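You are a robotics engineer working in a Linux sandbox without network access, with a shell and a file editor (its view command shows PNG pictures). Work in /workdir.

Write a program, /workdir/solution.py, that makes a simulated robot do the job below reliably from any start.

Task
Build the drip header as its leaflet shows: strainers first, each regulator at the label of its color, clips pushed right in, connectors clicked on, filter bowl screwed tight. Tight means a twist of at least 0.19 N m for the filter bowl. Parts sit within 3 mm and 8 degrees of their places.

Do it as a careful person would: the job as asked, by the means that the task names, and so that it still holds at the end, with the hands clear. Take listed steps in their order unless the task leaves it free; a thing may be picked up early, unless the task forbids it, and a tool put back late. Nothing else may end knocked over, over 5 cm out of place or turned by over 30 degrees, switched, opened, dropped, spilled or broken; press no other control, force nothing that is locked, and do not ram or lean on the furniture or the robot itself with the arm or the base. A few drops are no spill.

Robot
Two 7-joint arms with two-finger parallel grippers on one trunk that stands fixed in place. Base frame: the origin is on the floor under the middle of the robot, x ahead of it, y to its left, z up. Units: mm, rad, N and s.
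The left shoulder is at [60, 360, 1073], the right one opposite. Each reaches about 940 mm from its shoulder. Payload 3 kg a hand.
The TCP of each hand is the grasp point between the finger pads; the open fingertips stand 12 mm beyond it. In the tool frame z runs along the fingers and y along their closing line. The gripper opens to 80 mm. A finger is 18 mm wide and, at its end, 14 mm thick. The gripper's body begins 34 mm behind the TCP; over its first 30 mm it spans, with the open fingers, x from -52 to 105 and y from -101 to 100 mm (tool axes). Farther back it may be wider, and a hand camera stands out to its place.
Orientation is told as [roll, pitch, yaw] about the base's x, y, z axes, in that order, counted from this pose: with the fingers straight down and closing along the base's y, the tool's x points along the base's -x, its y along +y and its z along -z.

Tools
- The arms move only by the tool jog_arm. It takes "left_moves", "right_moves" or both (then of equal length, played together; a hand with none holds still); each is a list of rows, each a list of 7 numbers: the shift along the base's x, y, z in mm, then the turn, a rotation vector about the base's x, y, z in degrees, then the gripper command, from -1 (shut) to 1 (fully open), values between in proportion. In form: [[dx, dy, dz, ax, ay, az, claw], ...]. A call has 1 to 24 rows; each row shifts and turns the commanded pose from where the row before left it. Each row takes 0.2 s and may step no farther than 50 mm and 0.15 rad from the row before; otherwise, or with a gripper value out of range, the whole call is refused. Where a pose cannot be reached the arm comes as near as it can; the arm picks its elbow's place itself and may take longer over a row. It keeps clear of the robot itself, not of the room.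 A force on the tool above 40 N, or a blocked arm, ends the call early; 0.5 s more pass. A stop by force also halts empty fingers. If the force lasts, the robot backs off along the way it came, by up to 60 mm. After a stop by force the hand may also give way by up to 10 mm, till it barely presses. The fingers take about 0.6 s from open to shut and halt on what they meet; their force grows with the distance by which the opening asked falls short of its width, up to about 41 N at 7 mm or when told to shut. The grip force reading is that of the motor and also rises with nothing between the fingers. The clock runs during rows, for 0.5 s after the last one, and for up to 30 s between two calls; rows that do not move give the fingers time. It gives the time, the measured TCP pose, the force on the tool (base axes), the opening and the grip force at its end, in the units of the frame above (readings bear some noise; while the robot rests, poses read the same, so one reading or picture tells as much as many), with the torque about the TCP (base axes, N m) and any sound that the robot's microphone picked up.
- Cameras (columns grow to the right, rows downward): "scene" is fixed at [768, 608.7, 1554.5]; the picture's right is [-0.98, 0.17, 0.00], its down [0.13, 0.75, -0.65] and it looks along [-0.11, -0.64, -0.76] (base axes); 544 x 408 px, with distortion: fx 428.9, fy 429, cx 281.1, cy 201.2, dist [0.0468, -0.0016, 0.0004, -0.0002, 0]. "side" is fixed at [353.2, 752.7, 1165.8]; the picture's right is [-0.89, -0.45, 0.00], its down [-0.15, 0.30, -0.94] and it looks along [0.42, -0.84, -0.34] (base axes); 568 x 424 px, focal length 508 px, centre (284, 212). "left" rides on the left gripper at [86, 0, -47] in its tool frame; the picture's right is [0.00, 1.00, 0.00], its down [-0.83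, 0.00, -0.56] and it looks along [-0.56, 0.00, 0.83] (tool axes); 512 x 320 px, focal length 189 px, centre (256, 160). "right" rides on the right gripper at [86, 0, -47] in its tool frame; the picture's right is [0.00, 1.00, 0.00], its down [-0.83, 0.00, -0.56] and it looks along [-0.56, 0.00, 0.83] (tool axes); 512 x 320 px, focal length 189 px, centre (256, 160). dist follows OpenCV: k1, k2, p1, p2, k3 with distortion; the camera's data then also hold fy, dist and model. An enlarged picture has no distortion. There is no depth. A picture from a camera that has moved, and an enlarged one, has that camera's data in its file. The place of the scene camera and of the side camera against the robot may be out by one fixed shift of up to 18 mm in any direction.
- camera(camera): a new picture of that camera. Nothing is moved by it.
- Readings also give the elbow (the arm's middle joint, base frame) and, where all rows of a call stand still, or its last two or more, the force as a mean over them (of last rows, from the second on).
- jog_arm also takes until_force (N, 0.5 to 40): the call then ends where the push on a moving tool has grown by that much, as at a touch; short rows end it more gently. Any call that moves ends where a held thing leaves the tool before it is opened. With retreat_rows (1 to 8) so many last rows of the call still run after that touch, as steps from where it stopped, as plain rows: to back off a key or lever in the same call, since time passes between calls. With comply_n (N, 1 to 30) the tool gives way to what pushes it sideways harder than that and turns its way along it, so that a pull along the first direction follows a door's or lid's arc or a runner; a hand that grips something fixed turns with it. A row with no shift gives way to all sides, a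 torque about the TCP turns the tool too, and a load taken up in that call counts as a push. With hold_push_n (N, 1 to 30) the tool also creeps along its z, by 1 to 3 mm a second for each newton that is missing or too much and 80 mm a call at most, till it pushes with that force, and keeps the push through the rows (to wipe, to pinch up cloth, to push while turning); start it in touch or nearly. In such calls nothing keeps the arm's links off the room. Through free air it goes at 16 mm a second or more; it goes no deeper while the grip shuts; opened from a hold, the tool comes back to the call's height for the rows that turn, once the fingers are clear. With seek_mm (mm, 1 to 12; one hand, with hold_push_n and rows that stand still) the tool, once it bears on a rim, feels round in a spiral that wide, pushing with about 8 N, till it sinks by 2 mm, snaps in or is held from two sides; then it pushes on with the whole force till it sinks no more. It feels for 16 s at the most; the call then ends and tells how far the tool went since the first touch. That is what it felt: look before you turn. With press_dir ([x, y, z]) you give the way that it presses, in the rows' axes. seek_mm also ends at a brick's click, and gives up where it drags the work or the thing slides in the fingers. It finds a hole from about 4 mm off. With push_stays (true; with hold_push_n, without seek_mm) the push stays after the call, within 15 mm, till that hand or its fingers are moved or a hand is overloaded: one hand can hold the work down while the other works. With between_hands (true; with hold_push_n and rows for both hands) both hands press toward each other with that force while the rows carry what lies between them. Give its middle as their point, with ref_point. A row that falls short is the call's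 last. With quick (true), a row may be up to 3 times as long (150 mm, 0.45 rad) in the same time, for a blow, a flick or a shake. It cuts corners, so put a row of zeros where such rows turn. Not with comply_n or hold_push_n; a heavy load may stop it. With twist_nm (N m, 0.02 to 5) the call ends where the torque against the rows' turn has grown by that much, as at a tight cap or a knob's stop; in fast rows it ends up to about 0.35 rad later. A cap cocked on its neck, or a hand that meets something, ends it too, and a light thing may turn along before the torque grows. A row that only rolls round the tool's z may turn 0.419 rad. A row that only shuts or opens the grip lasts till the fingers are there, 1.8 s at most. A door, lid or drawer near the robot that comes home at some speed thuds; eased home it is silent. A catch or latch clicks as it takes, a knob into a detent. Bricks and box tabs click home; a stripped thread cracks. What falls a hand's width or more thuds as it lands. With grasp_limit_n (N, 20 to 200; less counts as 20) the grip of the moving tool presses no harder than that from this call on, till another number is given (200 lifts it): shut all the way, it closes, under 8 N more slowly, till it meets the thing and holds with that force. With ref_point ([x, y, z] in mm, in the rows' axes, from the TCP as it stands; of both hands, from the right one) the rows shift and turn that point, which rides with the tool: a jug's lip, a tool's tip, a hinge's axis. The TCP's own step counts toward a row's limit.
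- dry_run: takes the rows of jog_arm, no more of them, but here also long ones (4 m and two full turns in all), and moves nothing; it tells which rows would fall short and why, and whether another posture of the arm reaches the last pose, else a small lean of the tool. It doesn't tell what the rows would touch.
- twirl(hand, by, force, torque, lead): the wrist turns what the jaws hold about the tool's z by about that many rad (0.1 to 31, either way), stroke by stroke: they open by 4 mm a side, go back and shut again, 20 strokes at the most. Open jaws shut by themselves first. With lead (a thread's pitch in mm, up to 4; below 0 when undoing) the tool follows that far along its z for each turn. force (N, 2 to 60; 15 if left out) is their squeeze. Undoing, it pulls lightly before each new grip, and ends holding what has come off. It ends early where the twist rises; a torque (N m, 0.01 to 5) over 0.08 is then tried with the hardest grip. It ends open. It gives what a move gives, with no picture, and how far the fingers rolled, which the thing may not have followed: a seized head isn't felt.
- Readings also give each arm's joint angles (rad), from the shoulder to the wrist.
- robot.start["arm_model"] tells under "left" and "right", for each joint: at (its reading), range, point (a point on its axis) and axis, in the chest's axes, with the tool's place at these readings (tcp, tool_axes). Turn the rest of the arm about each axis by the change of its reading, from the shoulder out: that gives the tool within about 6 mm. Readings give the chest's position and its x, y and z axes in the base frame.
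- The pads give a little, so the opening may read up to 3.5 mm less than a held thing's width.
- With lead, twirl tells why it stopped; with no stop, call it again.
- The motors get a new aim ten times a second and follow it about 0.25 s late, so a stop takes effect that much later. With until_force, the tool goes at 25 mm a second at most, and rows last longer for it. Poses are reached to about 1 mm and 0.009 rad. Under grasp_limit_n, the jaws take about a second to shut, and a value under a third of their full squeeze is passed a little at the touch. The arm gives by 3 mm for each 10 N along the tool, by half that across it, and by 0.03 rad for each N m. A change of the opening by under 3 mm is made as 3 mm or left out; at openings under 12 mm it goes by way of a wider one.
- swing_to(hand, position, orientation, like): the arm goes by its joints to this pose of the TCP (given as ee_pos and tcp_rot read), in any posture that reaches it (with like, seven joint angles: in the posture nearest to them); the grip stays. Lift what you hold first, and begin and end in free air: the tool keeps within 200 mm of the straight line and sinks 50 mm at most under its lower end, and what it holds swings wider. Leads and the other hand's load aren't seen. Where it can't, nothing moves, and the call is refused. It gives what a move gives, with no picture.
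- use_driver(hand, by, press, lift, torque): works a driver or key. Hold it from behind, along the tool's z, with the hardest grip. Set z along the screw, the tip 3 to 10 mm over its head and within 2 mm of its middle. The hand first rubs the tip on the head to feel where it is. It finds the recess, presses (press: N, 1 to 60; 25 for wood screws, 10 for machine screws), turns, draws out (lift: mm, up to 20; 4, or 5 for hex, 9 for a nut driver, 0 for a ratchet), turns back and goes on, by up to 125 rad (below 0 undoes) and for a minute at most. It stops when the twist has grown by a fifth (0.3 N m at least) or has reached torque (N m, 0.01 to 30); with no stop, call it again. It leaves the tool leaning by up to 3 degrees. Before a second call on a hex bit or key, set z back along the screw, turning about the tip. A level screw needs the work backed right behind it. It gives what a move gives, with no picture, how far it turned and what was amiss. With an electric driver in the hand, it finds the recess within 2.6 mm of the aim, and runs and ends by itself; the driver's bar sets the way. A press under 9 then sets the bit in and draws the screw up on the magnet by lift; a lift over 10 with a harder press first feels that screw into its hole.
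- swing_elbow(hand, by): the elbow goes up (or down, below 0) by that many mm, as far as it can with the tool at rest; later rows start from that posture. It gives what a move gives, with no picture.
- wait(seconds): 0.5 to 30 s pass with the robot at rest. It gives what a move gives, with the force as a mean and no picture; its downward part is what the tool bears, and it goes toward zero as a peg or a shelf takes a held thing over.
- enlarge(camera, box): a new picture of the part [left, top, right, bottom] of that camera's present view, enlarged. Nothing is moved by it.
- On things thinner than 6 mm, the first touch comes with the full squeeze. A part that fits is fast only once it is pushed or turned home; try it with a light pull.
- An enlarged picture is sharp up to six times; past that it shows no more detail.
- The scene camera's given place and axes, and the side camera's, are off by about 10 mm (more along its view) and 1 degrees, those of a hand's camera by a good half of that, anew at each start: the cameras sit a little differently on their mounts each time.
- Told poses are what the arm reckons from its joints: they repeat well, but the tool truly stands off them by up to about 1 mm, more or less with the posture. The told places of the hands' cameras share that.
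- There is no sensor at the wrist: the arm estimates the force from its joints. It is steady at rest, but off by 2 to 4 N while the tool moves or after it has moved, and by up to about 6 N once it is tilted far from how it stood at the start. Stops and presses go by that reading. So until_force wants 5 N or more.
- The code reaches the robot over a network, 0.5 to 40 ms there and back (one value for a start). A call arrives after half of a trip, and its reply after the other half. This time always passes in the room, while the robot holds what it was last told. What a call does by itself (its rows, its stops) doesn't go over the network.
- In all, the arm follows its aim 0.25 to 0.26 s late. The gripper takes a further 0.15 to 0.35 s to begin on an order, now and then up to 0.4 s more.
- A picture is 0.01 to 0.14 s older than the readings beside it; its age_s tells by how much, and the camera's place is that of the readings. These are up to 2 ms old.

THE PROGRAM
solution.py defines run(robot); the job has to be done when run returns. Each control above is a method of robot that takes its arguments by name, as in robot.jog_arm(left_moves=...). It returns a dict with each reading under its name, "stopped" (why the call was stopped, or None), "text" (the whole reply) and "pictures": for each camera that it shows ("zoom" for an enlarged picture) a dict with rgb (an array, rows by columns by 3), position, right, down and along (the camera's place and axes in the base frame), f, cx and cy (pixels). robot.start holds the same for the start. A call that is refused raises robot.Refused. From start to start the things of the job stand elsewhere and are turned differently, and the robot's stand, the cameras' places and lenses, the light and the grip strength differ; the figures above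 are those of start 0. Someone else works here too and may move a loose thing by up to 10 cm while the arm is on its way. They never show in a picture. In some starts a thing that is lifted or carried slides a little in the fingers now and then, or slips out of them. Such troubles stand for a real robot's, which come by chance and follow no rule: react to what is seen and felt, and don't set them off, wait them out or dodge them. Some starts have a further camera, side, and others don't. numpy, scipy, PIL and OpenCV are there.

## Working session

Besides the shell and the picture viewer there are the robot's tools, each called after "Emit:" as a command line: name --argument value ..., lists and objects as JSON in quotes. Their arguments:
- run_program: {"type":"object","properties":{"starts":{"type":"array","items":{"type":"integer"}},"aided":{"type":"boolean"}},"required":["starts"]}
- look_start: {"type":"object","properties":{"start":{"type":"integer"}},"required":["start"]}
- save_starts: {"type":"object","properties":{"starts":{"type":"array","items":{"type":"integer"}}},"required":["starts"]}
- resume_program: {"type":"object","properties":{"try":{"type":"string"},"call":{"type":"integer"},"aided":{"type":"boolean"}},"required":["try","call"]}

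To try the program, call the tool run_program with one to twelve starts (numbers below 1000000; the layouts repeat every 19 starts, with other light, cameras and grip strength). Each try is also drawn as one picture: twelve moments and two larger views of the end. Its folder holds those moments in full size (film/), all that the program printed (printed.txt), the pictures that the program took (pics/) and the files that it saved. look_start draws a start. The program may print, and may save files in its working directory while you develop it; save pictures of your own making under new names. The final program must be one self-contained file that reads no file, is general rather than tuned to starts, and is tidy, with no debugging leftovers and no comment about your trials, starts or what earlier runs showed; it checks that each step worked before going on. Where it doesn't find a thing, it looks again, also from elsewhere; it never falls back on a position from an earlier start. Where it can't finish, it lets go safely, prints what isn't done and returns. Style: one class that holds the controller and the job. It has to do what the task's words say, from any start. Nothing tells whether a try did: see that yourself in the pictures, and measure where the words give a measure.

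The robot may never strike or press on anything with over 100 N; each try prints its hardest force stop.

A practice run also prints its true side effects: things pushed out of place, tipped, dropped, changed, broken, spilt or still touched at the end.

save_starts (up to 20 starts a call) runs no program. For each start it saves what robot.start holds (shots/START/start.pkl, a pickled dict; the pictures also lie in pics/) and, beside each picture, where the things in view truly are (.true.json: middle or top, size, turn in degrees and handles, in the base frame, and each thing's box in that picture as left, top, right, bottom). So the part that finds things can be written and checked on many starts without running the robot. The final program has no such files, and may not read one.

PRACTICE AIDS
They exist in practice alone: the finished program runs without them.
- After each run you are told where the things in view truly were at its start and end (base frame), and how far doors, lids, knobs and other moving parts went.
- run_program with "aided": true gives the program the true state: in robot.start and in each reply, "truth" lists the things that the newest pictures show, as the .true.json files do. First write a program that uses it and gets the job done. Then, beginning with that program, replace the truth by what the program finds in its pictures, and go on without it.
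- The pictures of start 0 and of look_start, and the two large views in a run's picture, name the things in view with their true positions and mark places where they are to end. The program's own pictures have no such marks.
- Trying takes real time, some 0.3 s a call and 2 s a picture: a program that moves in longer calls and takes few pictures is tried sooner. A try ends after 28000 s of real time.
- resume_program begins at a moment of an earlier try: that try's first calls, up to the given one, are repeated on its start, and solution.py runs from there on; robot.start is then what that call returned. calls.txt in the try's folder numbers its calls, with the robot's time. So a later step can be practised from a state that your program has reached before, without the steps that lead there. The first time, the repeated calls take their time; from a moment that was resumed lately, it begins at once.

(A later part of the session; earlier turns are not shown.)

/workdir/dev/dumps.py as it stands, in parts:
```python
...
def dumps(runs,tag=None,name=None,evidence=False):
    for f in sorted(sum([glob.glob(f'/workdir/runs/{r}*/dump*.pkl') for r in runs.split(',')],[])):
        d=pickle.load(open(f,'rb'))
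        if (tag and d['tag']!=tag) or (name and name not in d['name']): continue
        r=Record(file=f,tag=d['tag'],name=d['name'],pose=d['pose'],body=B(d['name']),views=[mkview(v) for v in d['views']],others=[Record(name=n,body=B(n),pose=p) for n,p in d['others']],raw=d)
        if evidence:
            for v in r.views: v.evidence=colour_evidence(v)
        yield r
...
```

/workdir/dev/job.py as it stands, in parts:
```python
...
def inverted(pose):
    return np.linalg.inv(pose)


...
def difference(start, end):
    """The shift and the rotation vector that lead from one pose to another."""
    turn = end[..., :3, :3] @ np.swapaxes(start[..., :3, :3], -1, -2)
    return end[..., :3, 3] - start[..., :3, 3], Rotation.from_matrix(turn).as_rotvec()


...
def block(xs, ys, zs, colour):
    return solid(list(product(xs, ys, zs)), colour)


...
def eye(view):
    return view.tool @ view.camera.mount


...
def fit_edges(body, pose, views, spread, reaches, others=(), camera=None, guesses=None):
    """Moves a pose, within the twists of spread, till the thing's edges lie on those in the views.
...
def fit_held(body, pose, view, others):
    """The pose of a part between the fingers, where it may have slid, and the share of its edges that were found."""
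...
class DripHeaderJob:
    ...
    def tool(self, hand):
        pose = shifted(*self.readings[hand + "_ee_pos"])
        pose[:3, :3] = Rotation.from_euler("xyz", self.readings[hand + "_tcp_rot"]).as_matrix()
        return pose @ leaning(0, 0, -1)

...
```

```bash
cd /workdir && cat > /tmp/t.py <<'E'
from dumps import *
from multiprocessing import Pool
name=sys.argv[1]
R=[d for d in dumps(sys.argv[2],'held',name)]
first=[];last=None
for d in R:
    k=(d.file[:-7],int(d.file[-7:-4]))
    if not(last and last[0]==k[0] and last[1]==k[1]-1): first.append(d); d.n=0
    else: first[-1].n+=1
    last=k
R=first
def one(i):
    d=R[i]; v=d.views[0]; axes=v.tool[:3,:3].T
    play=np.block([[np.diag([2, 0.5, 2]) @ axes, np.zeros((3, 3))],[np.zeros((3, 3)), np.diag(np.radians([0.5, 4, 0.5])) @ axes]])
    F=[fit_edges(d.body,d.pose,[v],play*np.r_[.3,1,.3,1,.1,1][:,None],(2.5,1.5,1,.7,.4),d.others),fit_edges(d.body,d.pose,[v],play,(2.5,1.5,1,.7,.7,.4),d.others),fit_held(d.body,d.pose,v,d.others)]
    return f"{d.file[14:25]} {d.file[-7:-4]} n={d.n} tilt {np.degrees(np.arccos(-v.tool[2,2])):.0f} look {abs((inverted(eye(v))@d.pose)[2,2]):.2f}"+''.join(f" | {(inverted(d.pose)@P)[:3,3].round(1)} {np.degrees(axes@difference(d.pose,P)[1])[1]:5.1f} {e:.2f}" for P,e in F)
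with Pool(2) as p: print('\n'.join(p.map(one,range(len(R)))))
E
dev/py /tmp/t.py clip 029,028
```

```text
028_start29 033 n=0 tilt 35 look 1.00 | [ 0.  -0.1  0.6]   0.0 0.91 | [ 0.1 -0.1  0.7]   0.1 0.91 | [ 0.  -0.1  0.7]   0.0 0.91
028_start29 036 n=0 tilt 35 look 1.00 | [-0.3  0.8 -2.1]  -0.3 0.86 | [-0.4  0.8 -2.4]  -2.3 0.90 | [-0.4  0.8 -2.4]  -2.3 0.93
028_start29 039 n=0 tilt 35 look 1.00 | [ 0.2  0.1 -0.3]  -0.1 0.82 | [ 0.2  0.1 -0.7]   0.3 0.82 | [ 0.2  0.1 -0.8]   0.5 0.84
028_start29 042 n=0 tilt 0 look 0.83 | [ 0.3 -0.5  0.4]  -0.3 0.77 | [ 0.4 -0.5  0.4]  -0.5 0.74 | [ 0.4 -0.5  0.4]  -0.3 0.76
028_start29 044 n=0 tilt 35 look 1.00 | [-0.2 -0.2 -2.4]  -0.3 0.89 | [-0.4 -0.2 -2.6]  -2.7 0.92 | [-0.4 -0.2 -2.5]  -2.5 0.92
028_start39 027 n=0 tilt 20 look 0.97 | [0.1 0.1 0.4]  -0.2 0.73 | [0.1 0.1 0.5]  -0.4 0.72 | [0.1 0.  0.4]  -0.5 0.75
028_start39 030 n=0 tilt 0 look 0.82 | [ 0.1 -0.2  0.3]  -0.6 0.83 | [ 0.1 -0.2  0.2]  -1.2 0.82 | [-0.  -0.2  0.2]  -1.2 0.84
028_start39 032 n=0 tilt 35 look 1.00 | [ 0.1  0.1 -0.3]  -0.1 0.78 | [ 0.1  0.1 -0.6]   0.2 0.78 | [ 0.1  0.1 -0.3]  -0.1 0.80
028_start39 035 n=0 tilt 20 look 0.97 | [-0.3  0.1 -0.6]   0.1 0.79 | [-0.3  0.2 -0.5]  -1.7 0.82 | [-0.3  0.4 -0.8]  -1.6 0.88
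028_start39 037 n=0 tilt 35 look 1.00 | [ 0.1  0.2 -0.7]  -0.2 0.84 | [ 0.1  0.2 -0.7]  -0.5 0.84 | [ 0.1  0.2 -0.6]  -0.5 0.86
028_start39 041 n=0 tilt 20 look 0.97 | [-0.1 -0.3  0.5]  -0.0 0.82 | [-0.  -0.3  0.5]  -0.1 0.82 | [-0.1 -0.2  0.6]  -0.4 0.86
028_start43 026 n=0 tilt 35 look 1.00 | [-0.4 -0.2  0.3]  -0.1 0.93 | [-0.4 -0.2  0.5]  -0.6 0.93 | [-0.4 -0.2  0.4]  -0.6 0.95
028_start43 029 n=0 tilt 20 look 0.97 | [-0.1  0.4  0.7]  -0.1 0.84 | [-0.1  0.4  0.8]  -0.1 0.85 | [-0.1  0.4  0.8]  -0.0 0.90
028_start43 032 n=0 tilt 0 look 0.83 | [0.5 0.2 0. ]  -0.3 0.85 | [0.6 0.1 0.1]  -0.6 0.83 | [0.6 0.2 0.1]  -0.6 0.86
028_start43 034 n=0 tilt 35 look 1.00 | [-0.4 -0.  -2.8]  -0.2 0.75 | [-0.8  0.  -3.4]  -4.1 0.87 | [-0.8  0.  -3.4]  -4.2 0.87
028_start43 038 n=0 tilt 35 look 1.00 | [ 0.3  0.1 -0.2]  -0.0 0.91 | [ 0.3  0.1 -0.2]  -0.0 0.91 | [ 0.3  0.1 -0.1]  -0.1 0.92
028_start45 040 n=0 tilt 35 look 1.00 | [ 0.1 -0.2 -0.1]  -0.0 0.94 | [ 0.1 -0.2 -0.1]  -0.1 0.94 | [ 0.1 -0.2 -0.1]  -0.0 0.94
028_start45 043 n=0 tilt 45 look 0.98 | [ 0.3  0.1 -0.3]   0.1 0.81 | [ 0.4  0.1 -0.5]   0.9 0.85 | [ 0.4  0.1 -0.5]   0.8 0.86
028_start45 046 n=0 tilt 45 look 0.98 | [ 0.3 -0.9 -0. ]   0.1 0.80 | [ 0.4 -0.9 -0.1]   0.5 0.80 | [ 0.6 -0.9 -0.8]   4.3 0.88
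028_start45 049 n=0 tilt 20 look 0.97 | [ 0.2 -0.1  0.5]  -0.1 0.85 | [ 0.2 -0.1  0.6]  -0.2 0.85 | [ 0.2 -0.1  0.5]  -0.2 0.88
028_start52 037 n=0 tilt 35 look 1.00 | [ 0.2 -0.3 -0.5]   0.1 0.83 | [ 0.1 -0.2 -0.6]   0.4 0.80 | [-0.1 -0.2 -0.3]  -0.5 0.93
028_start52 040 n=0 tilt 35 look 1.00 | [-0.1 -0.2 -1.7]  -0.5 0.81 | [-0.2 -0.2 -1.8]  -2.0 0.84 | [-0.4 -0.2 -1.9]  -0.6 0.89
028_start52 043 n=0 tilt 0 look 0.82 | [-0.1  0.  -0.4]  -0.5 0.84 | [-0.2  0.  -0.4]  -0.8 0.84 | [-0.1  0.  -0.4]  -0.8 0.86
028_start52 045 n=0 tilt 35 look 1.00 | [ 0.7  0.7 -0.1]  -0.1 0.86 | [ 0.7  0.7 -0.1]  -1.0 0.84 | [ 0.7  0.7 -0.1]   0.6 0.87
028_start52 048 n=0 tilt 20 look 0.97 | [0.5 0.4 0.1]   0.0 0.81 | [0.6 0.5 0. ]   0.1 0.81 | [ 0.6  0.6 -0. ]   0.0 0.82
028_start52 050 n=0 tilt 35 look 1.00 | [ 0.2 -0.4  0.2]  -0.0 0.89 | [ 0.2 -0.4  0.2]  -0.1 0.89 | [ 0.3 -0.4  0.4]  -0.2 0.90
028_start72 026 n=0 tilt 35 look 1.00 | [0.3 0.5 0.4]  -0.1 0.84 | [0.3 0.5 0.6]  -0.6 0.83 | [0.3 0.5 0.5]  -0.5 0.83
028_start72 029 n=0 tilt 35 look 1.00 | [-0.  -0.2  0.1]   0.0 0.82 | [ 0.  -0.2  0. ]   0.1 0.83 | [ 0.  -0.2  0.1]   0.0 0.83
028_start72 033 n=0 tilt 20 look 0.97 | [-0.1 -0.3 -0.1]  -0.1 0.79 | [-0.  -0.3  0. ]  -2.0 0.80 | [-0.2 -0.3 -0. ]  -0.5 0.81
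028_start72 036 n=0 tilt 35 look 1.00 | [-0.6  0.  -0.1]  -0.5 0.89 | [-0.6  0.1 -0.1]  -1.1 0.89 | [-0.6  0.1 -0.1]  -1.1 0.89
028_start72 038 n=0 tilt 35 look 1.00 | [-0.3 -0.7 -0. ]  -0.0 0.80 | [-0.3 -0.7 -0. ]  -0.1 0.80 | [-0.4 -0.7 -0.1]  -0.2 0.86
029_start21 026 n=1 tilt 45 look 0.98 | [ 0.   0.2 -0.4]  -0.1 0.45 | [-0.1  0.1 -5.8]  -5.0 0.80 | [ 0.1  0.1 -6.3]  -1.7 0.78
029_start21 032 n=0 tilt 45 look 0.98 | [ 0.2 -0.2  0.2]   0.2 0.81 | [ 0.2 -0.2  0.2]   0.6 0.83 | [ 0.2 -0.2  0.2]   0.5 0.84
029_start21 035 n=0 tilt 35 look 1.00 | [-0.  -0.2 -0.2]   0.0 0.85 | [-0.  -0.2 -0.2]   0.1 0.85 | [-0.  -0.2 -0.2]   0.1 0.86
029_start21 038 n=0 tilt 0 look 0.83 | [ 1.4 -0.3 -1.5]  -0.3 0.68 | [-1.2 -0.4 -4.3]  -5.4 0.85 | [-1.2 -0.4 -4.3]  -5.6 0.86
029_start21 040 n=0 tilt 35 look 1.00 | [ 0.1 -0.1 -2. ]  -0.2 0.75 | [-0.1 -0.1 -2.3]  -1.5 0.78 | [-0.1 -0.1 -2.2]  -1.5 0.78
029_start22 026 n=0 tilt 20 look 0.97 | [ 0.1  0.  -0.4]   0.1 0.90 | [ 0.2  0.  -0.4]  -0.7 0.83 | [ 0.   0.  -0.5]   0.3 0.91
029_start22 029 n=0 tilt 35 look 1.00 | [ 0.3 -0.3 -0.5]   0.1 0.88 | [ 0.3 -0.3 -0.5]   0.3 0.89 | [ 0.3 -0.3 -0.5]   0.2 0.89
029_start22 032 n=0 tilt 35 look 1.00 | [ 0.1  0.1 -0.7]  -0.1 0.90 | [ 0.1  0.1 -0.8]  -0.2 0.89 | [ 0.1  0.1 -0.8]  -0.3 0.91
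029_start22 035 n=0 tilt 35 look 1.00 | [ 0.   0.3 -0.7]  -0.4 0.86 | [-0.1  0.3 -0.6]  -1.6 0.87 | [-0.1  0.3 -0.6]  -1.5 0.89
029_start23 026 n=0 tilt 35 look 1.00 | [ 0.5  0.2 -0.4]  -0.1 0.91 | [ 0.5  0.1 -0.5]  -0.1 0.92 | [ 0.4  0.1 -0.6]  -0.3 0.92
029_start23 031 n=0 tilt 0 look 0.83 | [-0.1  0.6  0.4]  -0.0 0.45 | [-1.3  0.6  1. ]  -1.1 0.60 | [-2.6  0.6 -2.7]   4.1 0.79
029_start23 034 n=0 tilt 0 look 0.83 | [0.3 0.3 0. ]   0.2 0.85 | [0.2 0.8 0.3]   0.7 0.86 | [0.3 0.6 0.1]   0.5 0.87
029_start23 036 n=0 tilt 45 look 0.98 | [ 0.1 -0.6  0.3]   0.2 0.91 | [ 0.1 -0.6  0.3]   0.8 0.90 | [ 0.1 -0.6  0.3]   0.7 0.90
029_start25 051 n=0 tilt 35 look 1.00 | [ 0.2  0.2 -0.4]  -0.1 0.91 | [ 0.2  0.2 -0.4]  -0.2 0.92 | [ 0.2  0.2 -0.4]  -0.2 0.92
029_start25 054 n=9 tilt 45 look 0.98 | [-0.8 -0.2 -2.6]  -0.1 0.75 | [-1.  -0.2 -3.7]  -3.3 0.79 | [-0.9 -0.2 -4.5]   0.3 0.91
029_start25 066 n=0 tilt 45 look 0.98 | [-0.5  0.5  0. ]   0.0 0.83 | [-0.3  0.5 -0.5]   1.0 0.81 | [-0.4  0.5 -0.3]   0.7 0.90
029_start25 069 n=0 tilt 35 look 1.00 | [ 0.2  0.1 -0.1]   0.2 0.88 | [ 0.2  0.1 -0.2]   0.6 0.88 | [ 0.2  0.1 -0.1]   0.3 0.91
029_start25 072 n=0 tilt 35 look 1.00 | [-0.3 -0.3 -0.3]  -0.3 0.68 | [-0.2 -0.1  0.4]  -0.9 0.72 | [-0.3  0.2  0.9]  -1.1 0.76
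029_start25 074 n=0 tilt 35 look 1.00 | [ 0.3  0.5 -0.3]  -0.0 0.91 | [ 0.3  0.5 -0.4]  -0.0 0.92 | [ 0.3  0.5 -0.4]  -0.0 0.92
029_start30 026 n=0 tilt 35 look 1.00 | [-0.2  0.1  0.1]   0.0 0.89 | [-0.2  0.1  0.1]   0.1 0.89 | [-0.2  0.2  0. ]   0.1 0.91
029_start30 029 n=0 tilt 20 look 0.97 | [-0.3 -0.1  0.1]  -0.1 0.87 | [-0.3 -0.1  0.1]  -0.7 0.92 | [-0.3 -0.1  0.2]  -0.6 0.94
029_start30 032 n=0 tilt 35 look 1.00 | [-0.4  0.2 -0.3]  -0.2 0.77 | [-0.4  0.3 -0.4]  -0.4 0.73 | [-0.4  0.3 -0.5]  -0.5 0.77
029_start30 034 n=0 tilt 35 look 1.00 | [-0.2  0.1 -0.3]  -0.2 0.88 | [-0.2  0.1 -0.2]  -0.8 0.88 | [-0.2  0.1 -0.2]  -0.7 0.89
029_start30 037 n=0 tilt 35 look 1.00 | [-0.8  0.4 -0.5]  -0.2 0.76 | [-0.9  0.2 -0.9]  -0.3 0.73 | [-0.8  0.4 -0.6]  -0.4 0.77
029_start30 039 n=0 tilt 35 look 1.00 | [ 0.4 -0.2 -0.1]  -0.3 0.85 | [ 0.4 -0.2 -0. ]  -0.7 0.85 | [ 0.4 -0.2 -0.1]  -0.7 0.87
029_start35 028 n=0 tilt 45 look 0.98 | [0.  0.  0.1]   0.0 0.89 | [0.  0.  0.1]   0.3 0.89 | [0.  0.  0.1]   0.1 0.91
029_start35 031 n=0 tilt 35 look 1.00 | [ 0.6 -0.5  0.5]   0.6 0.90 | [ 0.7 -0.5  0.4]   1.6 0.93 | [ 0.7 -0.5  0.5]   1.7 0.93
029_start35 034 n=0 tilt 35 look 1.00 | [-0.1 -0.2 -0.4]   0.0 0.88 | [-0.  -0.2 -0.4]   0.3 0.87 | [-0.  -0.2 -0.5]   0.3 0.90
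029_start35 037 n=0 tilt 35 look 1.00 | [-0.3 -0.4  0.1]  -0.1 0.76 | [-0.3 -0.3  0.2]  -0.1 0.78 | [-0.2 -0.5 -0.1]  -0.3 0.81
029_start35 039 n=0 tilt 35 look 1.00 | [ 0.1 -0.2  0.1]  -0.1 0.92 | [ 0.1 -0.2  0.2]  -0.3 0.92 | [ 0.1 -0.2  0. ]  -0.2 0.93
029_start37 029 n=0 tilt 35 look 1.00 | [-0.4  0.3  0.1]   0.1 0.88 | [-0.5  0.3  0.3]  -0.0 0.90 | [-0.4  0.3  0.3]   0.1 0.90
029_start37 032 n=9 tilt 45 look 0.98 | [ 0.1  1.  -0.2]   0.1 0.79 | [ 0.1  1.  -0.4]   0.4 0.80 | [ 0.3  1.  -1.2]   4.4 0.89
029_start37 044 n=0 tilt 45 look 0.98 | [-0.   0.7 -0.3]  -0.0 0.79 | [-0.   0.7 -0.4]   0.2 0.80 | [ 0.2  0.7 -1. ]   3.2 0.88
029_start37 048 n=0 tilt 20 look 0.97 | [ 0.1  0.5 -0. ]  -0.2 0.81 | [ 0.1  0.5 -0. ]  -1.2 0.77 | [-0.1  0.5 -0.1]  -0.4 0.81
029_start37 051 n=0 tilt 20 look 0.97 | [ 0.1 -0.4  0.7]  -0.1 0.88 | [ 0.3 -0.4  0.9]  -1.8 0.88 | [ 0.2 -0.4  0.9]  -1.6 0.93
029_start50 032 n=0 tilt 20 look 0.97 | [ 0.3 -1.6  0.9]  -0.1 0.83 | [ 0.4 -1.6  1.1]  -0.6 0.80 | [ 0.4 -1.6  1.1]  -0.2 0.85
029_start50 035 n=9 tilt 20 look 0.59 | [-0.4 -0.1  0.2]   0.2 0.65 | [-2.5  0.5  1.1]  -0.8 0.72 | [-3.6  0.2 -1.1]   4.3 0.87
029_start50 047 n=0 tilt 35 look 1.00 | [-0.1  0.4 -0.2]  -0.1 0.89 | [-0.1  0.4 -0.2]  -0.3 0.88 | [-0.1  0.4 -0.2]  -0.4 0.90
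029_start50 050 n=0 tilt 0 look 0.83 | [0.1 0.1 1.1]  -0.2 0.78 | [0.4 0.1 1.3]  -0.7 0.82 | [0.4 0.1 1.3]  -0.8 0.85
029_start50 052 n=0 tilt 35 look 1.00 | [-0.2 -0.2 -0.9]  -0.1 0.91 | [-0.3 -0.2 -1. ]  -0.2 0.91 | [-0.3 -0.2 -0.9]  -0.2 0.91
029_start50 055 n=0 tilt 20 look 0.97 | [-0.1 -0.  -1.4]  -0.2 0.85 | [-0.1  0.2 -1.6]  -0.5 0.86 | [-0.1  0.3 -1.7]  -0.6 0.89
029_start50 057 n=0 tilt 35 look 1.00 | [ 0.1 -0.2  0.9]  -0.2 0.82 | [ 0.2 -0.2  1.4]  -1.2 0.86 | [ 0.2 -0.2  1.3]  -1.2 0.89
```

```bash
cd /workdir && ls && wc -l src/* && cat src/p9_job.py | sed -n 1,420p
```

```text
data
dev
m1.png
m2.png
pics
runs
shots
solution.py
src
start0
summ.py
summ.txt
  146 src/p1_geometry.py
   97 src/p2_shapes.py
  144 src/p3_things.py
  338 src/p4_vision.py
   71 src/p5_room.py
   28 src/p8_dev.py
  647 src/p9_job.py
 1471 total


# ---------------------------------------------------------------- the job

SIDES = {"left": 1, "right": -1}
BENCH = 740.0
STATIONS = ((585, 460), (745, 460), (745, 280), (745, 90), (585, 90), (585, 280))
OUTLOOKS = ((-15, 12, -1), (-65, 10, -1), (30, 10, -1), (-15, 35, -1), (-45, 45, 1))
NUDGES = ((0, 0), (0, 0), (1.5, 0), (-1.5, 0), (3, 0), (-3, 0), (0, 1.5), (0, -1.5), (4.5, 0), (-4.5, 0))
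THREAD_DEPTH, TIGHT_TWIST = 9.0, 0.45
PATIENCE = 15


class DripHeaderJob:
    """The controller of both arms, and the job that they do."""

    def __init__(self, robot):
        self.robot = robot
        self.readings = dict(robot.start)
        self.arms = {hand: arm_model(robot.start, hand) for hand in SIDES}
        self.openings = {hand: robot.start[hand + "_opening"] for hand in SIDES}
        self.cameras = {hand: Record(mount=TOLD_MOUNT, tint=None) for hand in SIDES}
        self.unparked = set(SIDES)
        self.bench = BENCH
        self.terrain, self.bare = np.full(MAP_SIZE, BENCH + 100, np.float32), None
        self.header, self.headers = None, {}
        self.fixed, self.loose, self.places = [], [], []
        self.held, self.surveyed = None, False

    # ------------------------------------------------------------ motion

    def tool(self, hand):
        pose = shifted(*self.readings[hand + "_ee_pos"])
        pose[:3, :3] = Rotation.from_euler("xyz", self.readings[hand + "_tcp_rot"]).as_matrix()
        return pose @ leaning(0, 0, -1)

    def rows(self, hand, poses, step, turn):
        """Rows for jog_arm that lead through the poses, at most step mm and turn rad each."""
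        poses = np.array([self.tool(hand), *poses])
        shifts, turns = difference(poses[:-1], poses[1:])
        lengths = np.maximum(np.linalg.norm(shifts, axis=1) / step, np.linalg.norm(turns, axis=1) / turn)
        marks = np.r_[0, np.cumsum(lengths + 1e-6)]
        stops = np.linspace(0, marks[-1], int(np.ceil(marks[-1])) + 1)
        leg = np.clip(np.searchsorted(marks, stops) - 1, 0, len(lengths) - 1)
        share = ((stops - marks[leg]) / np.diff(marks)[leg])[:, None]
        path = rotated(share * turns[leg]) @ poses[leg]
        path[:, :3, 3] = poses[leg, :3, 3] + share * shifts[leg]
        shifts, turns = difference(path[:-1], path[1:])
        return np.c_[shifts, np.degrees(turns), np.full(len(shifts), self.rest(hand)[0][6])].tolist()

    def rest(self, hand, count=1):
        return [[0.0] * 6 + [float(np.clip(self.openings[hand] / 40 - 1, -1, 1))]] * count

    def jog(self, hand, rows, **options):
        """Plays rows; returns why they were stopped, if they were."""
        for first in range(0, len(rows), 24):
            self.readings.update(self.robot.jog_arm(**{hand + "_moves": rows[first:first + 24]}, **options))
            if self.readings["stopped"]:
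                log("  stop", self.readings["time"], self.readings["stopped"][:150]) if "asked" not in self.readings["stopped"] else 0
                break
        return self.readings["stopped"]

    def move(self, hand, *poses, step=40, within=3.0):
        """Goes through free air by way of the poses."""
        for _ in range(3):
            stop = self.jog(hand, self.rows(hand, poses, step, 0.14) + self.rest(hand))
            require(not stop, f"the {hand} arm was stopped: {stop}")
            distance, angle = apart(self.tool(hand), poses[-1])
            if distance < within and angle < within:
                return
            poses = poses[-1:]
        require(distance < 4 and angle < 4, f"the {hand} arm fell short")

    def press(self, hand, goal, force):
        """Goes slowly toward a pose till the push has grown by a force; returns whether it has."""
        step = max(1.5, apart(self.tool(hand), goal)[0] / 21)
        return bool(self.jog(hand, self.rows(hand, [goal], step, 0.03) + self.rest(hand, 2), until_force=force))

    def set_opening(self, hand, opening):
        self.openings[hand] = opening
        self.jog(hand, self.rest(hand, 4))

    def travel(self, hand, goal, opening=None):
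        """Takes a hand up, over everything along the way of its joints, and down to a pose."""
        if hand not in self.unparked:
            self.park()
        self.unparked.add(hand)
        opening = self.openings[hand] if opening is None else opening
        arm, start = self.arms[hand], self.tool(hand)
        posture = inverse(arm, goal[None])[0][0]
        path = forward(arm, np.linspace(self.readings[hand + "_joint angles"], posture, 50))[0]
        path[0], path[-1] = start, goal
        bulk = hand_points(max(self.readings[hand + "_opening"], opening))
        if self.held and self.held.hand == hand:
            bulk = np.r_[bulk, placed(self.held.pose, self.held.body.corners)]
        heights = widened(relief(self.terrain, self.fixed + self.loose), 20)
        level = (path[:, 2, 3] + overlap(heights, path, bulk)).max() + 18
        path[:, 2, 3] = np.maximum(np.linspace(start[2, 3], goal[2, 3], len(path)), level)
        if level > start[2, 3] + 1:
            self.move(hand, path[0])
        self.openings[hand] = opening
        self.move(hand, *path[1:])
        if level > goal[2, 3] + 1:
            self.move(hand, goal)

    def park(self):
        for hand in sorted(self.unparked):
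            self.travel(hand, shifted(430, 520 * SIDES[hand], 1060) @ leaning(0, 20, -1))
            self.unparked.remove(hand)

    # ------------------------------------------------------------ sight

    def look(self, hand, target=None, zoom=1.36):
        """A picture by a hand's camera: around a target, or of all that lies ahead of the fingers."""
        tool, camera = self.tool(hand), self.cameras[hand]
        view = Record(hand=hand, tool=tool, camera=camera, f=189, centre=FILM / 2)
        spot = np.array([256, 0]) if target is None else project(view, target[None])[0][0]
        corner = np.clip(spot - FILM / zoom / 2, 0, FILM - FILM / zoom - 0.01)
        box = np.r_[corner, corner + FILM / zoom].tolist()
        picture = self.robot.enlarge(camera=hand, box=box)["pictures"]["zoom"]
        view.rgb, view.f, view.centre = picture["rgb"], picture["f"], np.array([picture["cx"], picture["cy"]])
        view.smooth = cv2.GaussianBlur(view.rgb.astype(np.float32), (0, 0), 0.7)
        gap = shifted(y=self.readings[hand + "_opening"] / 2)
        view.own_hand = [Record(body=FINGER, pose=tool @ gap), Record(body=FINGER, pose=tool @ turned("z", 180) @ gap),
                         Record(body=PALM, pose=tool)]
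        view.open = ~np.any([silhouette(view, each.body.pieces, each.pose, 1) for each in view.own_hand], 0)
        if camera.tint is not None:
            view.evidence = colour_evidence(view)
        return view

    def vantage(self, hand, target, orientation, distances):
        """A free pose of the tool, so turned, whose camera looks at a target from the first distance that will do."""
        camera = orientation @ self.cameras[hand].mount
        poses = shifted(*(target - np.outer(distances, camera[:3, 2]) - camera[:3, 3]).T) @ orientation
        heights = widened(relief(self.terrain, self.fixed + self.loose), 20)
        fit = (inverse(self.arms[hand], poses)[1] < 4) & (overlap(heights, poses, hand_points(80)) < -10)
        return poses[fit.argmax()] if fit.any() else None

    def scan(self, offset):
        """Pictures of the whole bench from above, each hand taking its own side."""
        views = []
        for (hand, side), (x, y) in product(SIDES.items(), STATIONS):
            station = shifted(x + offset, side * (y - offset), 953 + abs(offset) / 2)
            self.travel(hand, station @ leaning(-10 * side * (y > 400), 34), 80)
            views.append(self.look(hand))
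        return views

    def find_header(self, views):
        """Finds the header, fits each hand's camera to it, and reads the colours of its labels."""
        body = header_shape(["label"] * len(SOCKETS))
        x, y, yaw = (axis.ravel() for axis in np.meshgrid(range(650, 1000, 30), range(-250, 400, 40), (-20, 0, 20)))
        middle_views = [view for view in views if abs(view.tool[1, 3]) < 350]
        rough = climb(body, shifted(x, y, BENCH) @ turned("z", yaw), middle_views, freedom(20, 8), 8)
        close = []
        for hand, side in SIDES.items():
            target = placed(rough, np.array([[-10, np.clip(100 * side - rough[1, 3], -150, 20), 50]]))[0]
            own = [view for view in views if view.hand == hand and support(body, rough[None], [view])[0][0] > 12000]
            for azimuth, tilt, camera_side in OUTLOOKS:
                pose = self.vantage(hand, target, leaning(side * azimuth, tilt, camera_side), range(230, 400, 20))
                if pose is not None:
                    self.travel(hand, pose)
                    own.append(self.look(hand, target, 2))
            guesses = [climb(body, rough[None], [view], freedom(8, 0), 7) for view in own]
            self.headers[hand], edges = fit_edges(body, rough, own, freedom(10, 2, 10),
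                                                  (3, 3, 2.5, 2, 2, 1.5, 1.5, 1, 1), (), self.cameras[hand], guesses)
            log("header", hand, len(own), self.headers[hand][:3, 3], edges)
            require(edges > 0.62, "the header was not found")
            close += own
        left, right = self.headers.values()
        pose = nudged(left, np.hstack(difference(left, right)) / 2, left[:3, 3])
        labels = max(permutations(LABEL_COLOURS), key=lambda order: sum(
            sampled(view.evidence, *project(view, placed(pose, label_points(y)))[::2], CHANNELS.index(colour)).sum()
            for view in close for y, colour in zip(SOCKETS, order)))
        self.header, self.bench = Record(name="header", body=header_shape(labels), pose=pose), pose[2, 3]
        steps = [[("strainer", y) for y in SOCKETS], [(label + " regulator", y) for label, y in zip(labels, SOCKETS)],
                 [("clip", y) for y in SOCKETS], [("connector", y) for y in SOCKETS],
                 [("screen", FILTER)], [("bowl", FILTER)]]
        self.places = [Record(name=name, step=number, seat=shifted(KINDS[name].seat[0], y, KINDS[name].seat[1]))
                       for number, step in enumerate(steps) for name, y in step]
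        self.fixed = [self.header]
        log(labels)

    def get_bearings(self, offset):
        """Finds the header, the rack and the parts."""
        self.park()
        views = self.scan(offset)
        for hand, camera in self.cameras.items():
            camera.tint = bench_tint([view for view in views if view.hand == hand])
        for view in views:
            view.evidence = colour_evidence(view)
        self.find_header(views)
        for view in views:
            explain(view, self.header)
        for fit in find(RACK, [STANDING], 1, views, np.full(MAP_SIZE, self.bench), self.fixed, loose=False):
            self.fixed.append(Record(name="rack", body=RACK, pose=fit.pose))
            log("rack", fit.pose[:3, 3], fit.colours, fit.edges)
        self.take_stock(views)

    def take_stock(self, views):
        """Finds every part that is still to be mounted, and the room that the hands have."""
        for view in views:
            set_aside(view, self.fixed, self.bench)
        self.bare, self.terrain = chart(views, self.bench)
        floor = relief(np.full(MAP_SIZE, self.bench, np.float32), self.fixed).clip(max=self.bench + 17)
        self.loose, self.surveyed = [], True
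        for name, kind in KINDS.items():
            count = sum(place.name == name for place in self.places)
            if count:
                fits = find(kind.body, kind.rests, count, views, floor, self.fixed + self.loose)
                self.loose += [thing(name, self.grounded(fit)) for fit in fits]
                for view, fit in product(views, fits):
                    explain(view, fit)
                log(name, count, *[f"{middle(kind.body, f.pose).round()} {f.pose[2, 2]:.2f} {f.colours:.2f}/{f.edges:.2f}" for f in fits])

    def grounded(self, fit):
        """A fitted pose, set onto the bench if it nearly touches that."""
        gap = placed(fit.pose, fit.body.corners)[:, 2].min() - self.bench
        return shifted(z=-gap * (gap < 2)) @ fit.pose

    def others(self, skipped):
        return [each for each in self.fixed + self.loose if each is not skipped]

    # ------------------------------------------------------------ plans

    def reliefs(self, skipped=None):
        heights = relief(self.terrain, self.others(skipped))
        return [widened(heights, margin) for margin in (1, 4, 8)]

    def holds(self, kind, poses, reliefs, wanted=True):
        """For each pose of a part, each hand and each wanted grip: the least cost of the hold, and the tool's pose."""
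        tools = spins(kind.body, poses)[:, None] @ np.array([grip.pose for grip in kind.grips])[:, None]
        slant = 0.15 if kind.body.round else 0.4
        level = (np.abs(tools[..., 2, 1]) < slant) & (tools[..., 2, 2] < -0.3) & np.reshape(wanted, (-1, 1))
        costs = np.full((len(SIDES), *level.shape), np.inf)
        for index in np.flatnonzero(level.any((0, 2))):
            some = level[:, index]
            costs[:, :, index][:, some] = crowding(reliefs, tools[:, index][some], kind.grips[index])
        for arm, cost in zip(self.arms.values(), costs):
            cost[np.isfinite(cost)] += strains(arm, tools[np.isfinite(cost)])
        costs = costs.swapaxes(0, 1)
        best = tools[np.arange(len(poses))[:, None, None], np.arange(len(kind.grips)), costs.argmin(-1)]
        return costs.min(-1) + [grip.cost / 2 for grip in kind.grips], best

    def spare_poses(self, kind, near, skipped):
        """Poses in which a part can rest on the bare bench, well away from all else."""
        free = (self.bare > 0) & (relief(self.terrain, self.others(skipped)) < self.bench + 1)
        room = cv2.distanceTransform(np.uint8(free), cv2.DIST_L2, 3)[::20, ::20]
        spots = np.argwhere(room > 0) * 20 + MAP_ORIGIN
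        ranks = np.linalg.norm(spots - near[:2], axis=1) - 8 * np.minimum(room[room > 0], 70)
        chosen = []
        for spot in spots[np.argsort(ranks)]:
            if len(chosen) < 12 and all(np.linalg.norm(spot - other) > 55 for other in chosen):
                chosen.append(spot)
        ways = np.concatenate([yawed(kind.body, rest, 30) for rest in kind.rests])
        return (shifted(*np.transpose(chosen), self.bench)[:, None] @ ways).reshape(-1, 4, 4)

    def errand(self, deed, part, grips, picks, drops, targets, onward=0):
        """The cheapest way to take a part to one of the targets, given the holds at both ends."""
        costs = picks[0] + drops[0] + onward
        target, arm, grip = np.unravel_index(costs.argmin(), costs.shape)
        return Record(deed=deed, cost=costs.min(), part=part, hand=list(SIDES)[arm], grip=grips[grip], place=None,
                      pick=picks[1][0, arm, grip], drop=drops[1][target, arm, grip], target=targets[target])

    def picks(self, part):
        return self.holds(part.kind, part.pose[None], self.reliefs(part))

    def plan(self, places):
        """The next errand: a part straight to the most awkward of the places, else to where it can be taken anew."""
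        reliefs, wishes = self.reliefs(), []
        for place in places:
            kind = KINDS[place.name]
            target = self.header.pose @ place.seat @ shifted(*-kind.short * kind.way)
            before = np.linspace(0, kind.clear, 1 if kind.body.round else 5)
            costs, tools = self.holds(kind, target @ shifted(*np.outer(-kind.way, before)), reliefs)
            wishes.append((place, target[None], (costs.max(0, keepdims=True), tools[:1])))
        wishes.sort(key=lambda wish: -np.sort(wish[2][0].min(1).ravel())[:8].clip(max=20).sum())
        for place, target, drops in wishes:
            parts = [(part, self.picks(part)) for part in self.loose if part.name == place.name]
            errands = [self.errand(self.insert, part, part.kind.grips, picks, drops, target) for part, picks in parts]
            for errand in errands:
                errand.place = place
            for part, picks in sorted(parts, key=lambda pair: pair[1][0].min()):
                if min(errand.cost for errand in errands) > 9 and np.isfinite(picks[0].min() + drops[0].min()):
                    errands.append(self.detour(part, picks, drops, target[0]))
            if errands and np.isfinite(min(errand.cost for errand in errands)):
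                return min(errands, key=lambda errand: errand.cost)
        names = sorted({place.name for place in places})
        for errand in (errand for part in self.loose if part.name in names for errand in self.remedies(part)):
            if np.isfinite(errand.cost):
                return errand
        raise RuntimeError(f"no {' or '.join(names)} was found that can be taken to its place")

    def detour(self, part, picks, drops, target):
        """The errand that lays a part out so that it can then be taken to its target."""
        spare, reliefs = self.spare_poses(part.kind, (part.pose + target)[:3, 3] / 2, part), self.reliefs(part)
        stays = self.holds(part.kind, spare, reliefs, cheapest(picks, 12))
        fit = np.isfinite(picks[0] + stays[0]).any((1, 2))
        onward = np.full((len(spare), 1, 1), np.inf)
        onward[fit] = (self.holds(part.kind, spare[fit], reliefs, cheapest(drops, 30))[0] + drops[0]).min(
            (1, 2), keepdims=True)
        return self.errand(self.set_down, part, part.kind.grips, picks, stays, spare, onward + 2)

    def remedies(self, part):
        """Errands that may help with a part for which there is no way to its place."""
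        yield self.turning_over(part)
        costs, tools = self.holds(part.kind, part.pose[None], [widened(relief(self.terrain, self.fixed), 2)] * 3)
        best = np.unravel_index(costs.argmin(), costs.shape)
        bulk = hand_points(part.kind.grips[best[2]].opening)
        for other in self.loose if np.isfinite(costs[best]) else []:
            alone = widened(relief(np.zeros_like(self.terrain), [other]), 3)
            if other is not part and overlap(alone, tools[best][None], bulk) > -1:
                yield self.clearing(other, 3 * other.pose[:3, 3] - 2 * part.pose[:3, 3])
        yield self.dragging(part)

    def clearing(self, part, toward):
        """The errand that puts a part down elsewhere."""
        picks, spare = self.picks(part), self.spare_poses(part.kind, toward, None)
        stays = self.holds(part.kind, spare, self.reliefs(), cheapest(picks, 12))
        return self.errand(self.set_down, part, part.kind.grips, picks, stays, spare)

    def turning_over(self, part):
        """The errand that lets a part go on the bare bench, turned as nearly upright as a hand can hold it."""
        picks, heights = self.picks(part), self.reliefs(part)[-1]
        ways = np.array([leaning(azimuth, tilt) @ turned("z", spin) for azimuth, tilt, spin
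                         in product((-110, -90, -70, 70, 90, 110), (15, 35, 50), range(0, 360, 90))])
        ways = shifted(*self.spare_poses(part.kind, np.r_[620, part.pose[1, 3]], None)[0, :3, 3]) @ ways
        drops = np.full_like(picks[0], np.inf), picks[1].copy()
        for arm, index in np.argwhere(np.isfinite(picks[0][0]) & cheapest(picks, 20)):
            grip = part.kind.grips[index]
            corners = placed(inverted(grip.pose), part.body.corners)
            tools = shifted(z=overlap(heights, ways, np.r_[hand_points(grip.opening), corners]) + 1) @ ways
            falls, ups = placed(tools, corners)[..., 2].min(1) - self.bench, (tools @ inverted(grip.pose))[:, 2]
            costs = strains(list(self.arms.values())[arm], tools) + falls / 3 + 30 * (np.abs(ups[:, 0]) - ups[:, 2])
            drops[0][0, arm, index], drops[1][0, arm, index] = costs.min(), tools[costs.argmin()]
        errand = self.errand(self.set_down, part, part.kind.grips, picks, drops, [None])
        errand.target = errand.drop @ inverted(errand.grip.pose)
        return errand

    def dragging(self, part):
        """The errand that draws a part along the bench under the fingertips, best to where it can be gripped."""
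        reliefs, skin = self.reliefs(part), placed(part.pose, part.body.points)
        top = np.r_[skin[skin[:, 2] > skin[:, 2].max() - 3, :2].mean(0), skin[:, 2].max()]
        lying = part.body.round and abs(part.pose[2, 2]) < 0.7
        ways = unit(np.outer([1, -1], part.pose[:3, 2] * (1, 1, 0))) if lying else ring(1, 0, 8)
        shifts = shifted(*(np.arange(5, 95, 5)[:, None, None] * ways).reshape(-1, 3).T)
        shrunk = cv2.erode(reliefs[0], np.ones((7, 7)))
        blocked = overlap(shrunk, shifts @ part.pose, part.body.points).reshape(-1, len(ways)) > 4
        picks = self.holds(FINGERTIPS, shifted(*top)[None], reliefs)
        ends = shifts[:, None, None] @ picks[1]
        costs = np.stack([strains(arm, tools) + crowding(reliefs, tools, FINGERTIPS.grips[0]) for arm, tools
                          in zip(self.arms.values(), ends.swapaxes(0, 1).reshape(len(SIDES), -1, 4, 4))])
        costs = np.maximum.accumulate(costs.reshape(len(SIDES), *blocked.shape, -1), 1)
        costs[:, np.logical_or.accumulate(blocked)] = costs[:, :4] = np.inf
        costs = costs.reshape(len(SIDES), len(shifts), -1).swapaxes(0, 1)
        onward, fit = np.zeros((len(shifts), 1, 1)), np.isfinite(costs + picks[0]).any((1, 2))
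        onward[fit] = self.holds(part.kind, shifts[fit] @ part.pose, reliefs)[0].min((1, 2), keepdims=True)
        onward = 3 * onward.clip(max=20) + shifts[:, :1, 3:] / 30
        return self.errand(self.drag, part, FINGERTIPS.grips, picks, (costs, ends), shifts @ part.pose, onward)

    # ------------------------------------------------------------ handling

    def approach(self, errand):
        """Looks at a part anew while the hand comes down over it; returns the pose in which to take it."""
        hand, part = errand.hand, errand.part
        hold, views, fit = inverted(part.pose) @ errand.pick, [], part
        self.travel(hand, shifted(z=110) @ errand.pick, errand.grip.opening)
        for height in (45, 30):
            views.append(self.look(hand, middle(part.body, fit.pose), 2.5))
            starts = [fit.pose, climb(part.body, fit.pose[None], views, freedom(3, 0), 5)]
            fit = max([appraised(part.body, start, views, freedom(2, 3, 1, 2), (3, 2, 1.5, 1, 1), self.others(part))
                       for start in starts], key=lambda fit: fit.edges)
            log(" hover", *difference(part.pose, fit.pose), fit.colours, fit.edges)
            dump("hover", part.name, fit.pose, views, self.others(part)) if height == 30 or not (fit.edges > 0.6 and fit.colours > 0.1) else 0
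            require(fit.edges > 0.6 and fit.colours > 0.1, f"the {part.name} is not where it was")
            pick = levelled(part, self.grounded(fit) @ hold)
            self.move(hand, shifted(z=height) @ pick, within=height / 50)
        part.pose = self.grounded(fit)
        return pick

    def grasp(self, errand, pose):
        hand, part = errand.hand, errand.part
        self.press(hand, pose, 8)
        require(apart(self.tool(hand), pose)[0] < 3, f"something is in the way of the {part.name}")
        self.held = Record(hand=hand, part=part, body=part.body, grip=errand.grip,
                           pose=inverted(self.tool(hand)) @ part.pose)
        self.set_opening(hand, 0)
        self.check_grip()

    def fetch(self, errand):
        self.grasp(errand, self.approach(errand))
        self.loose = [other for other in self.loose if other is not errand.part]
        self.move(errand.hand, shifted(z=25) @ self.tool(errand.hand), step=8)

    def gripping(self):
        return -4 < self.readings[self.held.hand + "_opening"] - self.held.grip.width < 2

    def check_grip(self):
        log(" grip", self.readings[self.held.hand + "_opening"], self.readings[self.held.hand + "_finger_force"])
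        require(self.gripping(), f"the {self.held.part.name} is not in the fingers")

    def sight_held(self):
        """Measures how the held part sits in the fingers; returns the view."""
        held, tool = self.held, self.tool(self.held.hand)
        self.check_grip()
        view = self.look(held.hand, middle(held.body, self.held_pose()), 2)
        dump("held", held.part.name, self.held_pose(), [view], self.others(None))
        pose, edges = fit_held(held.body, self.held_pose(), view, self.others(None))
        log(" held", tool[:3, :3].T @ (middle(held.body, pose) - middle(held.body, self.held_pose())), np.degrees(tool[:3, :3].T @ difference(self.held_pose(), pose)[1]), edges)
        require(edges > 0.3, f"the {held.part.name} sits askew in the fingers")
        held.pose = inverted(tool) @ pose
        return view

    def held_pose(self):
        return self.tool(self.held.hand) @ self.held.pose

    def holding_at(self, target, short=0):
        """The tool's pose, turned no more than need be, that has the held part short of a target by some mm."""
        pose, target = self.held_pose(), target @ shifted(*-short * self.held.part.kind.way)
        if self.held.body.round:
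            turn = np.cross(pose[:3, 2], target[:3, 2])
```

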